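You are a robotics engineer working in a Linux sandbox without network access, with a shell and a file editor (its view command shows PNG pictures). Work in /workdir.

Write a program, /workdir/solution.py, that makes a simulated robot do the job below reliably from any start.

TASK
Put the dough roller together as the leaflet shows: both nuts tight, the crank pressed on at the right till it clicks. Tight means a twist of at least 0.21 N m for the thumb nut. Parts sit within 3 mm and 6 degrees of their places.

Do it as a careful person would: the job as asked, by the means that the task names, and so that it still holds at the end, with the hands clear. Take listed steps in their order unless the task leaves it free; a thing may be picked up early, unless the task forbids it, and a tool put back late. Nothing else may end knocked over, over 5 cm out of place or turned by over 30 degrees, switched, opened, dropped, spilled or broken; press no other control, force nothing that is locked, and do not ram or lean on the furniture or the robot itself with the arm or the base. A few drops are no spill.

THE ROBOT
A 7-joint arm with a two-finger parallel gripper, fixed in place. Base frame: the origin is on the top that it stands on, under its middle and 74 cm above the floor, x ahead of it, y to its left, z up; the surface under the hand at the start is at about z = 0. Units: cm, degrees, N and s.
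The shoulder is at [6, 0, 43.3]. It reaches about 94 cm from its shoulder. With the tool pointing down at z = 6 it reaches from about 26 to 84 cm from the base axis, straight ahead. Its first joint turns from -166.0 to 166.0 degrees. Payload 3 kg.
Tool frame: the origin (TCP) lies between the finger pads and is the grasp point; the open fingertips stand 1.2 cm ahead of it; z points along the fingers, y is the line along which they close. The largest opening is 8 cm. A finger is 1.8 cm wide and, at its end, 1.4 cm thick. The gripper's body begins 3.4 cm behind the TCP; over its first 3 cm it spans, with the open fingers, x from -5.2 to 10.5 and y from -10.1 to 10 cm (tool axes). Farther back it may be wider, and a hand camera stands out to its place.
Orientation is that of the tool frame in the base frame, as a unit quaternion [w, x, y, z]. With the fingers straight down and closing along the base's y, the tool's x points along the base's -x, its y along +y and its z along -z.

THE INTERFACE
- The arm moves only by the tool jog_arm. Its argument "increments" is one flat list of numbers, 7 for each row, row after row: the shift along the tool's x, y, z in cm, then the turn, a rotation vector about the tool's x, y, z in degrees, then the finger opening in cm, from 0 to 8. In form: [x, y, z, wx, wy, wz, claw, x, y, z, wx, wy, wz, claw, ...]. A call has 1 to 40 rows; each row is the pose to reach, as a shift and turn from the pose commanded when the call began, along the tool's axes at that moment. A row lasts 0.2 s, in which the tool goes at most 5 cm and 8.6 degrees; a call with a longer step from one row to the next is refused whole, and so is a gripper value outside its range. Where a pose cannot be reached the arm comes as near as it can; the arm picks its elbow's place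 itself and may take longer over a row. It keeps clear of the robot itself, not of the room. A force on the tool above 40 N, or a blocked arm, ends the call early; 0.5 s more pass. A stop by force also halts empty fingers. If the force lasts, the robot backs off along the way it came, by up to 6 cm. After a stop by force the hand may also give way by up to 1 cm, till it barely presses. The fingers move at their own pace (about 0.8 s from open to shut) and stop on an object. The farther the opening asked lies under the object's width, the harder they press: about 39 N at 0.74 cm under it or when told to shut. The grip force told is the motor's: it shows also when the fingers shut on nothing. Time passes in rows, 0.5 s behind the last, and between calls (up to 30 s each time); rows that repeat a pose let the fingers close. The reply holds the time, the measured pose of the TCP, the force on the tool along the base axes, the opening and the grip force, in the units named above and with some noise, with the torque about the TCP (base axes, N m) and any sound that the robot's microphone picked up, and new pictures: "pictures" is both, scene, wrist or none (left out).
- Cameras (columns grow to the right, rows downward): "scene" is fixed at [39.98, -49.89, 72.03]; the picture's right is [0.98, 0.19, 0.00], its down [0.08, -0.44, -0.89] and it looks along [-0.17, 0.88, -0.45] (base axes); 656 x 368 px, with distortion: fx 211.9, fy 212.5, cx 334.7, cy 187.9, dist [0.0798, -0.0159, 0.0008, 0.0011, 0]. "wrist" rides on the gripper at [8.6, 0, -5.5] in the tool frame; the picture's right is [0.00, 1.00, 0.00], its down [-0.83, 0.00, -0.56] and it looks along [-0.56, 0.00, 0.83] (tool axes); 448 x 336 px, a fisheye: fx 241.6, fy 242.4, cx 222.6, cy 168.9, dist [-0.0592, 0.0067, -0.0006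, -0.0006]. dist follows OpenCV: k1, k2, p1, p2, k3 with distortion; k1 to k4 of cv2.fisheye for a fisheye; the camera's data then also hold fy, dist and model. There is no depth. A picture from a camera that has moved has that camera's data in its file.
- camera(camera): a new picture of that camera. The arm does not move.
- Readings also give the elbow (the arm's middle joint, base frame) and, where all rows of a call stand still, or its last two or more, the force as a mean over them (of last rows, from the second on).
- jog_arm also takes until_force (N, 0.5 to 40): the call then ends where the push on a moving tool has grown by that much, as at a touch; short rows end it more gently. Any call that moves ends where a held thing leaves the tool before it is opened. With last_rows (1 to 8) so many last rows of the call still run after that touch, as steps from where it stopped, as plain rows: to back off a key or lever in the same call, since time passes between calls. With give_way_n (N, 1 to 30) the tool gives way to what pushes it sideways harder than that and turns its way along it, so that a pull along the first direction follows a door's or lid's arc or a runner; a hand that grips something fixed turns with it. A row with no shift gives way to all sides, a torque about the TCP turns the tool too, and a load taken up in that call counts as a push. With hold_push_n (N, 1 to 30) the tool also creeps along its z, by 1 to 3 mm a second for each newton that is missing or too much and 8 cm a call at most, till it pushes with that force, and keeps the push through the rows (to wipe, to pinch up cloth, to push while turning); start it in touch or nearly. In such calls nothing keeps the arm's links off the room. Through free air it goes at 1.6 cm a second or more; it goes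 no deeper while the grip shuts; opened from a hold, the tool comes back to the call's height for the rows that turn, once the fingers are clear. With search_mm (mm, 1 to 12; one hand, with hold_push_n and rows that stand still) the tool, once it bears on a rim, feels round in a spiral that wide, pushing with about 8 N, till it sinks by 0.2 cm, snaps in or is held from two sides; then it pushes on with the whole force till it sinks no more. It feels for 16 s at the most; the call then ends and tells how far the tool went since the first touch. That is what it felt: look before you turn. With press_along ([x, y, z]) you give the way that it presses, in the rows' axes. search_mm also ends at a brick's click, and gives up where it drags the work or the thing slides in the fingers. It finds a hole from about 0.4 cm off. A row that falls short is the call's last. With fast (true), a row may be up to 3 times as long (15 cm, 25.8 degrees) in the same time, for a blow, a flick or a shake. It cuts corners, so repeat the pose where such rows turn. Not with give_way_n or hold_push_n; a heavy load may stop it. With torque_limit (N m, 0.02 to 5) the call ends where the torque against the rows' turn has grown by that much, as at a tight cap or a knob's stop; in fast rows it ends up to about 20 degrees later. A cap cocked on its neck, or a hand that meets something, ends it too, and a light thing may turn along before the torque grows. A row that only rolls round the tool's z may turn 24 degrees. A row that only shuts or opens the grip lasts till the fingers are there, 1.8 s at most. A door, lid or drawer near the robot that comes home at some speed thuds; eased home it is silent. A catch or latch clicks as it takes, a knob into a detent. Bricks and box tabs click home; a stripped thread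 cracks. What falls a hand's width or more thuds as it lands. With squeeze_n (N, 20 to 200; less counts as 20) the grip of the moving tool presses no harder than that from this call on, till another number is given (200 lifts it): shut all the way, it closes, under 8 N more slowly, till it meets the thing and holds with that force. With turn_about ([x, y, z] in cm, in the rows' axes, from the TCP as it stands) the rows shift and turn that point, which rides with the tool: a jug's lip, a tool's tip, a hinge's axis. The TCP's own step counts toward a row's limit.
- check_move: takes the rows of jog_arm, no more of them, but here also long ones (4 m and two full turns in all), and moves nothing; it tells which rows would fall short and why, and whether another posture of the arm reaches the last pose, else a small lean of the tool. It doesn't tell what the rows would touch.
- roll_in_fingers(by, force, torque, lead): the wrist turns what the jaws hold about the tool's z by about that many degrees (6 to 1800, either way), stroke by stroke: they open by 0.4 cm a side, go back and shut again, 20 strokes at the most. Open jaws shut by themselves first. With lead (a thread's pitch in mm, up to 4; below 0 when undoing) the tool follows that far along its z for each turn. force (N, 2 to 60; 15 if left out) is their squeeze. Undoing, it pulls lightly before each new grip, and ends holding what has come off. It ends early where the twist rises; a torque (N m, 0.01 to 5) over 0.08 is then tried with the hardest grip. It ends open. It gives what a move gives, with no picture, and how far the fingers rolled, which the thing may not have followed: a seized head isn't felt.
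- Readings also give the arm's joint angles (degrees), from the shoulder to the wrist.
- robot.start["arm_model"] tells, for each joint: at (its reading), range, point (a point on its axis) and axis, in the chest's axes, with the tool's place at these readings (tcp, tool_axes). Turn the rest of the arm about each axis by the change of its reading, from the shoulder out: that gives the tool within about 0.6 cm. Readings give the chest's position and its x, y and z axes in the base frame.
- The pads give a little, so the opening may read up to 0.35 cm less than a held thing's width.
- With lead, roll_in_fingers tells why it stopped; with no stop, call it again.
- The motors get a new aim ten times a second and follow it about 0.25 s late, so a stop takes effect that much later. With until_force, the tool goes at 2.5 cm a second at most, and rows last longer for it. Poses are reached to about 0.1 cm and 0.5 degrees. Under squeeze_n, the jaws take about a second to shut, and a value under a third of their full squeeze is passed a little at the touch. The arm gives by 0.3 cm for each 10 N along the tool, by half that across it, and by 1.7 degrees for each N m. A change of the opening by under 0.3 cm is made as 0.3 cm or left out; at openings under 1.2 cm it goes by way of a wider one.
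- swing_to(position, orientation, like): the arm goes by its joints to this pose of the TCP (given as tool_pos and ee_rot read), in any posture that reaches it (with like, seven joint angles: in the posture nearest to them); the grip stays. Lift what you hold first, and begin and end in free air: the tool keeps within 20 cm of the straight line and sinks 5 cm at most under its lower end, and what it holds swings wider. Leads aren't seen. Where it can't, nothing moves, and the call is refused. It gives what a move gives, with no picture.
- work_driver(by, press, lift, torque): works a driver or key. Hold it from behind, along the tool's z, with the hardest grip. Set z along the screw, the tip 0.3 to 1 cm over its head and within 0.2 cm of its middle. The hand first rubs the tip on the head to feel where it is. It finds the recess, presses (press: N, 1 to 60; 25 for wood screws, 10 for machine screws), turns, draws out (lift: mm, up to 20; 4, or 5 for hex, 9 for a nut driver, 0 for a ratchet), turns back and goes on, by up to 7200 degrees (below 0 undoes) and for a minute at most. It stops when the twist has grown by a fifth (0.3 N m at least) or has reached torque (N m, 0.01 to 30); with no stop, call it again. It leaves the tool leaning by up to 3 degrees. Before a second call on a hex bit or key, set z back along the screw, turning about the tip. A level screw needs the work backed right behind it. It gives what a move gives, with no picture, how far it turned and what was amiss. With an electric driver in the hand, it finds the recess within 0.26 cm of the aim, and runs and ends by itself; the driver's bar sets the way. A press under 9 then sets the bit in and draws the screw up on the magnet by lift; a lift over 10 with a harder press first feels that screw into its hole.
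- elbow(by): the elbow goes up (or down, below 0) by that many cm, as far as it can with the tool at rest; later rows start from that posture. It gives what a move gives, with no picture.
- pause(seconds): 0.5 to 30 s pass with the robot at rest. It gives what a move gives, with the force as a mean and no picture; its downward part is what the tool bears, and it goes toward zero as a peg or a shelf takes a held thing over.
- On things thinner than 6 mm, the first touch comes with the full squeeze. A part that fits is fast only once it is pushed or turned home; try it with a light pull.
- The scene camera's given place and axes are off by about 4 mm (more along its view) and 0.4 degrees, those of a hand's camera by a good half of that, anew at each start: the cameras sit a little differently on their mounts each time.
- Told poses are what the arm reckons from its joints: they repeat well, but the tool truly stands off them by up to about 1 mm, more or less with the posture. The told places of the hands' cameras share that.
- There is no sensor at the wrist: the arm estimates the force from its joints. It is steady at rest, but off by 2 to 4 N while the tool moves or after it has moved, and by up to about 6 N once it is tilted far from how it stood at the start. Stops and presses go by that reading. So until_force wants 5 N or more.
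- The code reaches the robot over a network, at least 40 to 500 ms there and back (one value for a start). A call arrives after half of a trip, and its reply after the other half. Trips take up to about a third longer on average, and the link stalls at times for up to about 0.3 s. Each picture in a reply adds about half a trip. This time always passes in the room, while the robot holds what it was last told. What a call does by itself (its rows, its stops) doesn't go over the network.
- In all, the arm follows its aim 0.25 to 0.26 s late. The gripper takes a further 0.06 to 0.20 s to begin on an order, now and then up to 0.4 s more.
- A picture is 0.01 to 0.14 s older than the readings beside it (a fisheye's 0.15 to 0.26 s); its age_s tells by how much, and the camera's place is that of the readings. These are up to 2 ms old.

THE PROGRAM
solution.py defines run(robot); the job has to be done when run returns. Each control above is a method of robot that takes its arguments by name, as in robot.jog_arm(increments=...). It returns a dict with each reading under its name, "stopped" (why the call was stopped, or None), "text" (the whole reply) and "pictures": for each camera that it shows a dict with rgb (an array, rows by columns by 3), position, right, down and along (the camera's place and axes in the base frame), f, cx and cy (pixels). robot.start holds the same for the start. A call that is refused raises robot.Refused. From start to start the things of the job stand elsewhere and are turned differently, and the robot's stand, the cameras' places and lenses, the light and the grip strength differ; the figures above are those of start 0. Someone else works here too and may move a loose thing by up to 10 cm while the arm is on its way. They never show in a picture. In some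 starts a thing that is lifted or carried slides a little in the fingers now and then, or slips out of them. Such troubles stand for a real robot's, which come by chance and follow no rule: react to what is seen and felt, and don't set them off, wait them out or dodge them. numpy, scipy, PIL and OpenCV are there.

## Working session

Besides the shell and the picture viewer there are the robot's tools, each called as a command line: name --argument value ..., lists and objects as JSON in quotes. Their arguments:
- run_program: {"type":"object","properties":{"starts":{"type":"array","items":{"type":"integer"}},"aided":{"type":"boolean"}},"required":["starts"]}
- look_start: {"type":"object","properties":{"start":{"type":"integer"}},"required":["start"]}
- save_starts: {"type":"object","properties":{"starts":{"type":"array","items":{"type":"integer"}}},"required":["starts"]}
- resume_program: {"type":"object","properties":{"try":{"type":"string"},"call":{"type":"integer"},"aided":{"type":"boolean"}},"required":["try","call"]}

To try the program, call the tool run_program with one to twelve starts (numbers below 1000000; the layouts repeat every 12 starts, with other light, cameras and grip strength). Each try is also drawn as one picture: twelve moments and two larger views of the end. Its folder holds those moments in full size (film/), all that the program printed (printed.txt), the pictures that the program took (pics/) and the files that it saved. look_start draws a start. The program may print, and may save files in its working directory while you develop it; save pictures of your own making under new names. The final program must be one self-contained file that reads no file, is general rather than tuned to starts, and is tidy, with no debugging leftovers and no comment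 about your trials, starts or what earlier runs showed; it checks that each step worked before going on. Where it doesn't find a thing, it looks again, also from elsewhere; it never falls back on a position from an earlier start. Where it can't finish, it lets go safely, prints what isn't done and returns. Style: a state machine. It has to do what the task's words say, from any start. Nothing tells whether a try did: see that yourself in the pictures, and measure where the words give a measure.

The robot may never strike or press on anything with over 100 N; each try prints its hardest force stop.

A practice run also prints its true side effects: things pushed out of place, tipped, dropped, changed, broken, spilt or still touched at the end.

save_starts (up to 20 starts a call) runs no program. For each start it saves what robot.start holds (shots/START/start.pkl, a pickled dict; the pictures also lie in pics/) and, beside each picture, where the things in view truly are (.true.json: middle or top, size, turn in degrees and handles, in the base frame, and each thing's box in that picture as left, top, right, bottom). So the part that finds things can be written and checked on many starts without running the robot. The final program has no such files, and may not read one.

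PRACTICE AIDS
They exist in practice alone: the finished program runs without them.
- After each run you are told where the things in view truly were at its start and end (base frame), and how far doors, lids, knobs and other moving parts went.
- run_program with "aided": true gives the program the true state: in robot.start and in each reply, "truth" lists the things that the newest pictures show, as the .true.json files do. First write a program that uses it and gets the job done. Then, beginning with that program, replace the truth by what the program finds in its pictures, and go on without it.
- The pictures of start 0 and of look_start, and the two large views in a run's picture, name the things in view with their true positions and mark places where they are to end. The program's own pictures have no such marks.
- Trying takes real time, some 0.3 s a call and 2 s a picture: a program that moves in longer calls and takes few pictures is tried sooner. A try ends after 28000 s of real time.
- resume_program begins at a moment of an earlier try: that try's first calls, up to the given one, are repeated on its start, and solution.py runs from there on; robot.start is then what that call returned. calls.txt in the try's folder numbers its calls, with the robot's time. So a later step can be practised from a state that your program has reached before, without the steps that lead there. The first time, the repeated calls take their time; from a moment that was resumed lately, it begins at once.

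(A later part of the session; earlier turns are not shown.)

View /workdir/tmp/a.png

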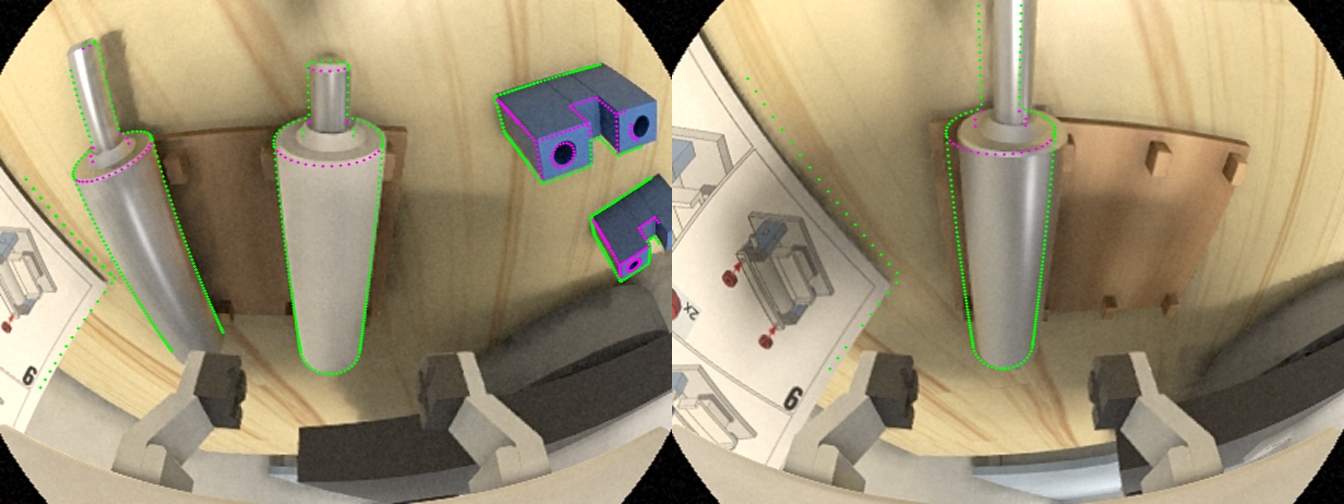

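```bash
cd /workdir && cut -c1-150 runs/013_start0/printed.txt | grep -v "look\|locate" | sed -n 8,75p | sed 's/\] \[0\.0.*//; s/the commanded pose is now the measured one//'
```

```text
    top block [ 0.2  -0.02  0.01  0.    0.    0.16]
right lower bearing block fin r69 w 1.8 [0.  1.9 2.7] lean 43 cam+1 short 0.0 cost 1.2 0.3 0.3
    width 1.76 1.8 39.5
    base  sup 0.81 seen 410 [-0.04 -0.03  0.01  0.04 -0.   -0.1 
    held bearing block sup 0.95 seen 99 [ 0.03  0.21  0.06  0.15  0.2  -0.06
    insert False [0.01 0.06 0.18] [-2.2  0.   5. ]
    verify bearing block sup 0.83 seen 62 [-0.04 -0.04  0.02  0.29  0.    0.3 
left lower bearing block fin r61 w 5.8 [0.  0.  2.7] lean 43 cam+1 short 0.0 cost 0.7 0.2 0.3
    width 5.76 5.8 38.6
    base  sup 0.85 seen 218 [ 0.19  0.03  0.08  0.   -0.01  0.36
    held bearing block sup 0.87 seen 147 [-0.04 -0.07  0.13 -0.13  0.01 -0.06
    insert True [-0.02 -0.    9.91] [-0.2 -0.4 -0.2]
    felt None [-0.05  0.02  1.96] [ 1.  -1.   1.8] None
    insert False [-0.07  0.02  0.14] [-1.8 -2.   4.7]
    verify bearing block sup 0.77 seen 67 [-0.04 -0.01  0.08  0.1  -0.45  0.15
plain roller fin r28 w 3.5 [-1.2  0.   0. ] lean 12 cam-1 short 0.0 cost 0.4 1.9 0.2
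    width 3.44 3.5 39.1
    base  sup 0.68 seen 322 [-0.12 -0.02  0.08 -0.02  0.14 -0.32
    held plain roller sup 0.69 seen 134 [ 0.04  0.12 -0.06 -0.01  1.91  0.11
    insert False [0.07 0.04 0.13] [ 0.6 -1.2  0. ]
    verify plain roller sup 0.75 seen 163 [-0.01 -0.02  0.02 -0.    0.53 -0.04
rear shelf fin r56 w 4.96 [0.  0.  5.2] lean 0 cam+0 short 0.75 cost 0.0 0.0 2.6
    width 4.94 4.96 38.9
    base  sup 0.74 seen 245 [-0.   -0.1  -0.08 -0.04 -0.05 -0.17
    held dough shelf sup 0.81 seen 114 [-0.07 -0.09  0.08  0.17  0.24 -0.12
    insert False [0.03 0.05 1.  ] [-1.2 -0.4  5.2]
    felt stopped in row 10: it sank and bears again, or is held from two sides;  [0.02 0.41 0.21] [ 0.4 -0.1
    insert False [0.04 0.4  0.84] [ 1.  -0.5 -2.7]
    verify dough shelf sup 0.87 seen 162 [ 0.01  0.11  0.11  0.37 -0.03  0.06
front shelf fin r40 w 4.96 [0.  0.  5.2] lean 0 cam+0 short 0.75 cost 0.0 0.3 2.6
    width 4.94 4.96 39.6
    base  sup 0.79 seen 136 [-0.07  0.22 -0.06  0.06 -0.12 -0.06
    held dough shelf sup 0.73 seen 116 [ 0.01 -0.07  0.04 -0.26 -0.35 -0.  
    insert False [ 0.03 -0.02  0.81] [-0.3 -0.7 -0.1]
    verify dough shelf sup 0.77 seen 163 [-0.   -0.12  0.18 -0.03 -0.13  0.23
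right upper bearing block fin r28 w 5.8 [0.  0.  2.7] lean 43 cam+1 short 0.0 cost 0.7 0.0 0.5
    width 5.76 5.8 38.9
    base  sup 0.66 seen 104 [ 0.02 -0.11 -0.05 -0.    0.    0.33
    held bearing block sup 0.86 seen 130 [-0.02 -0.08  0.11 -0.02 -0.25  0.03
    insert False [0.03 0.02 0.23] [-1.3 -2.2  3.8]
    verify bearing block sup 0.78 seen 67 [ 0.04  0.01  0.18 -0.21  0.48  0.38
left upper bearing block fin r20 w 5.8 [0.  0.  2.7] lean 47 cam+1 short 0.0 cost 0.8 0.9 0.4
    width 5.76 5.8 39.0
    base  sup 0.86 seen 83 [ 0.18  0.    0.   -0.   -0.    0.4 
    held bearing block sup 0.86 seen 107 [-0.03 -0.08  0.05 -0.02 -0.14 -0.2 
    insert True [-0.05  0.03  6.32] [-0.1 -0.8  2.1]
    felt stopped in row 10: it sank and bears again, or is held from two sides;  [-0.11  0.02  0.25] [1.2 0.
    insert True [-0.13  0.02  0.25] [ 0.6 -0.1  1.7]
    felt stopped in row 10: it sank and bears again, or is held from two sides;  [-0.18  0.15  0.25] [-0.1 -
    insert True [-0.15  0.14  0.25] [ 0.  -1.9  1.8]
    felt stopped in row 10: it sank and bears again, or is held from two sides;  [-0.11  0.03  0.24] [1.2 0.
    insert False [-0.09  0.03  0.23] [ 0.5 -0.1  3.8]
    verify bearing block sup 0.88 seen 60 [ 0.02  0.    0.07  0.13 -1.61 -0.58
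drive roller fin r36 w 3.5 [2.4 0.  0. ] lean 12 cam-1 short 0.0 cost 0.6 0.0 0.1
    width 3.46 3.5 38.9
    base  sup 0.53 seen 199 [-0.15 -0.02  0.04  0.02  0.07 -0.32
    held drive roller sup 0.46 seen 122 [ 0.23 -0.07 -0.18 -0.02 -3.68 -0.21
    insert False [0.02 0.01 0.16] [ 0.8 -1.3 -2.4]
    verify drive roller sup 0.61 seen 149 [ 0.09 -0.02  0.16  0.   -0.15  0.04
right top block fin r71 w 5.8 [-0.   0.   1.3] lean 0 cam+0 short 0.0 cost 0.2 0.0 0.5
    width 5.76 5.8 38.6
    base  sup 0.73 seen 192 [-0.37  0.02  0.07 -0.05 -0.01 -0.12
    held top block sup 0.92 seen 78 [-0.03 -0.11  0.04  0.01 -0.27  0.11
    insert True [0.04 0.04 4.31] [-0.6 -0.5  0.7]
    felt stopped in row 10: it sank and bears again, or is held from two sides;  [ 0.33 -0.02  0.09] [-1.1 -
    insert False [ 0.33 -0.04  0.09] [-1.2 -0.8  0.3]
    verify top block sup 0.83 seen 90 [ 0.29  0.01  0.06 -0.18  0.22 -0.38
left top block fin r65 w 5.8 [0.15 0.   1.48] lean 12 cam-1 short 0.0 cost 0.5 1.1 0.4
```

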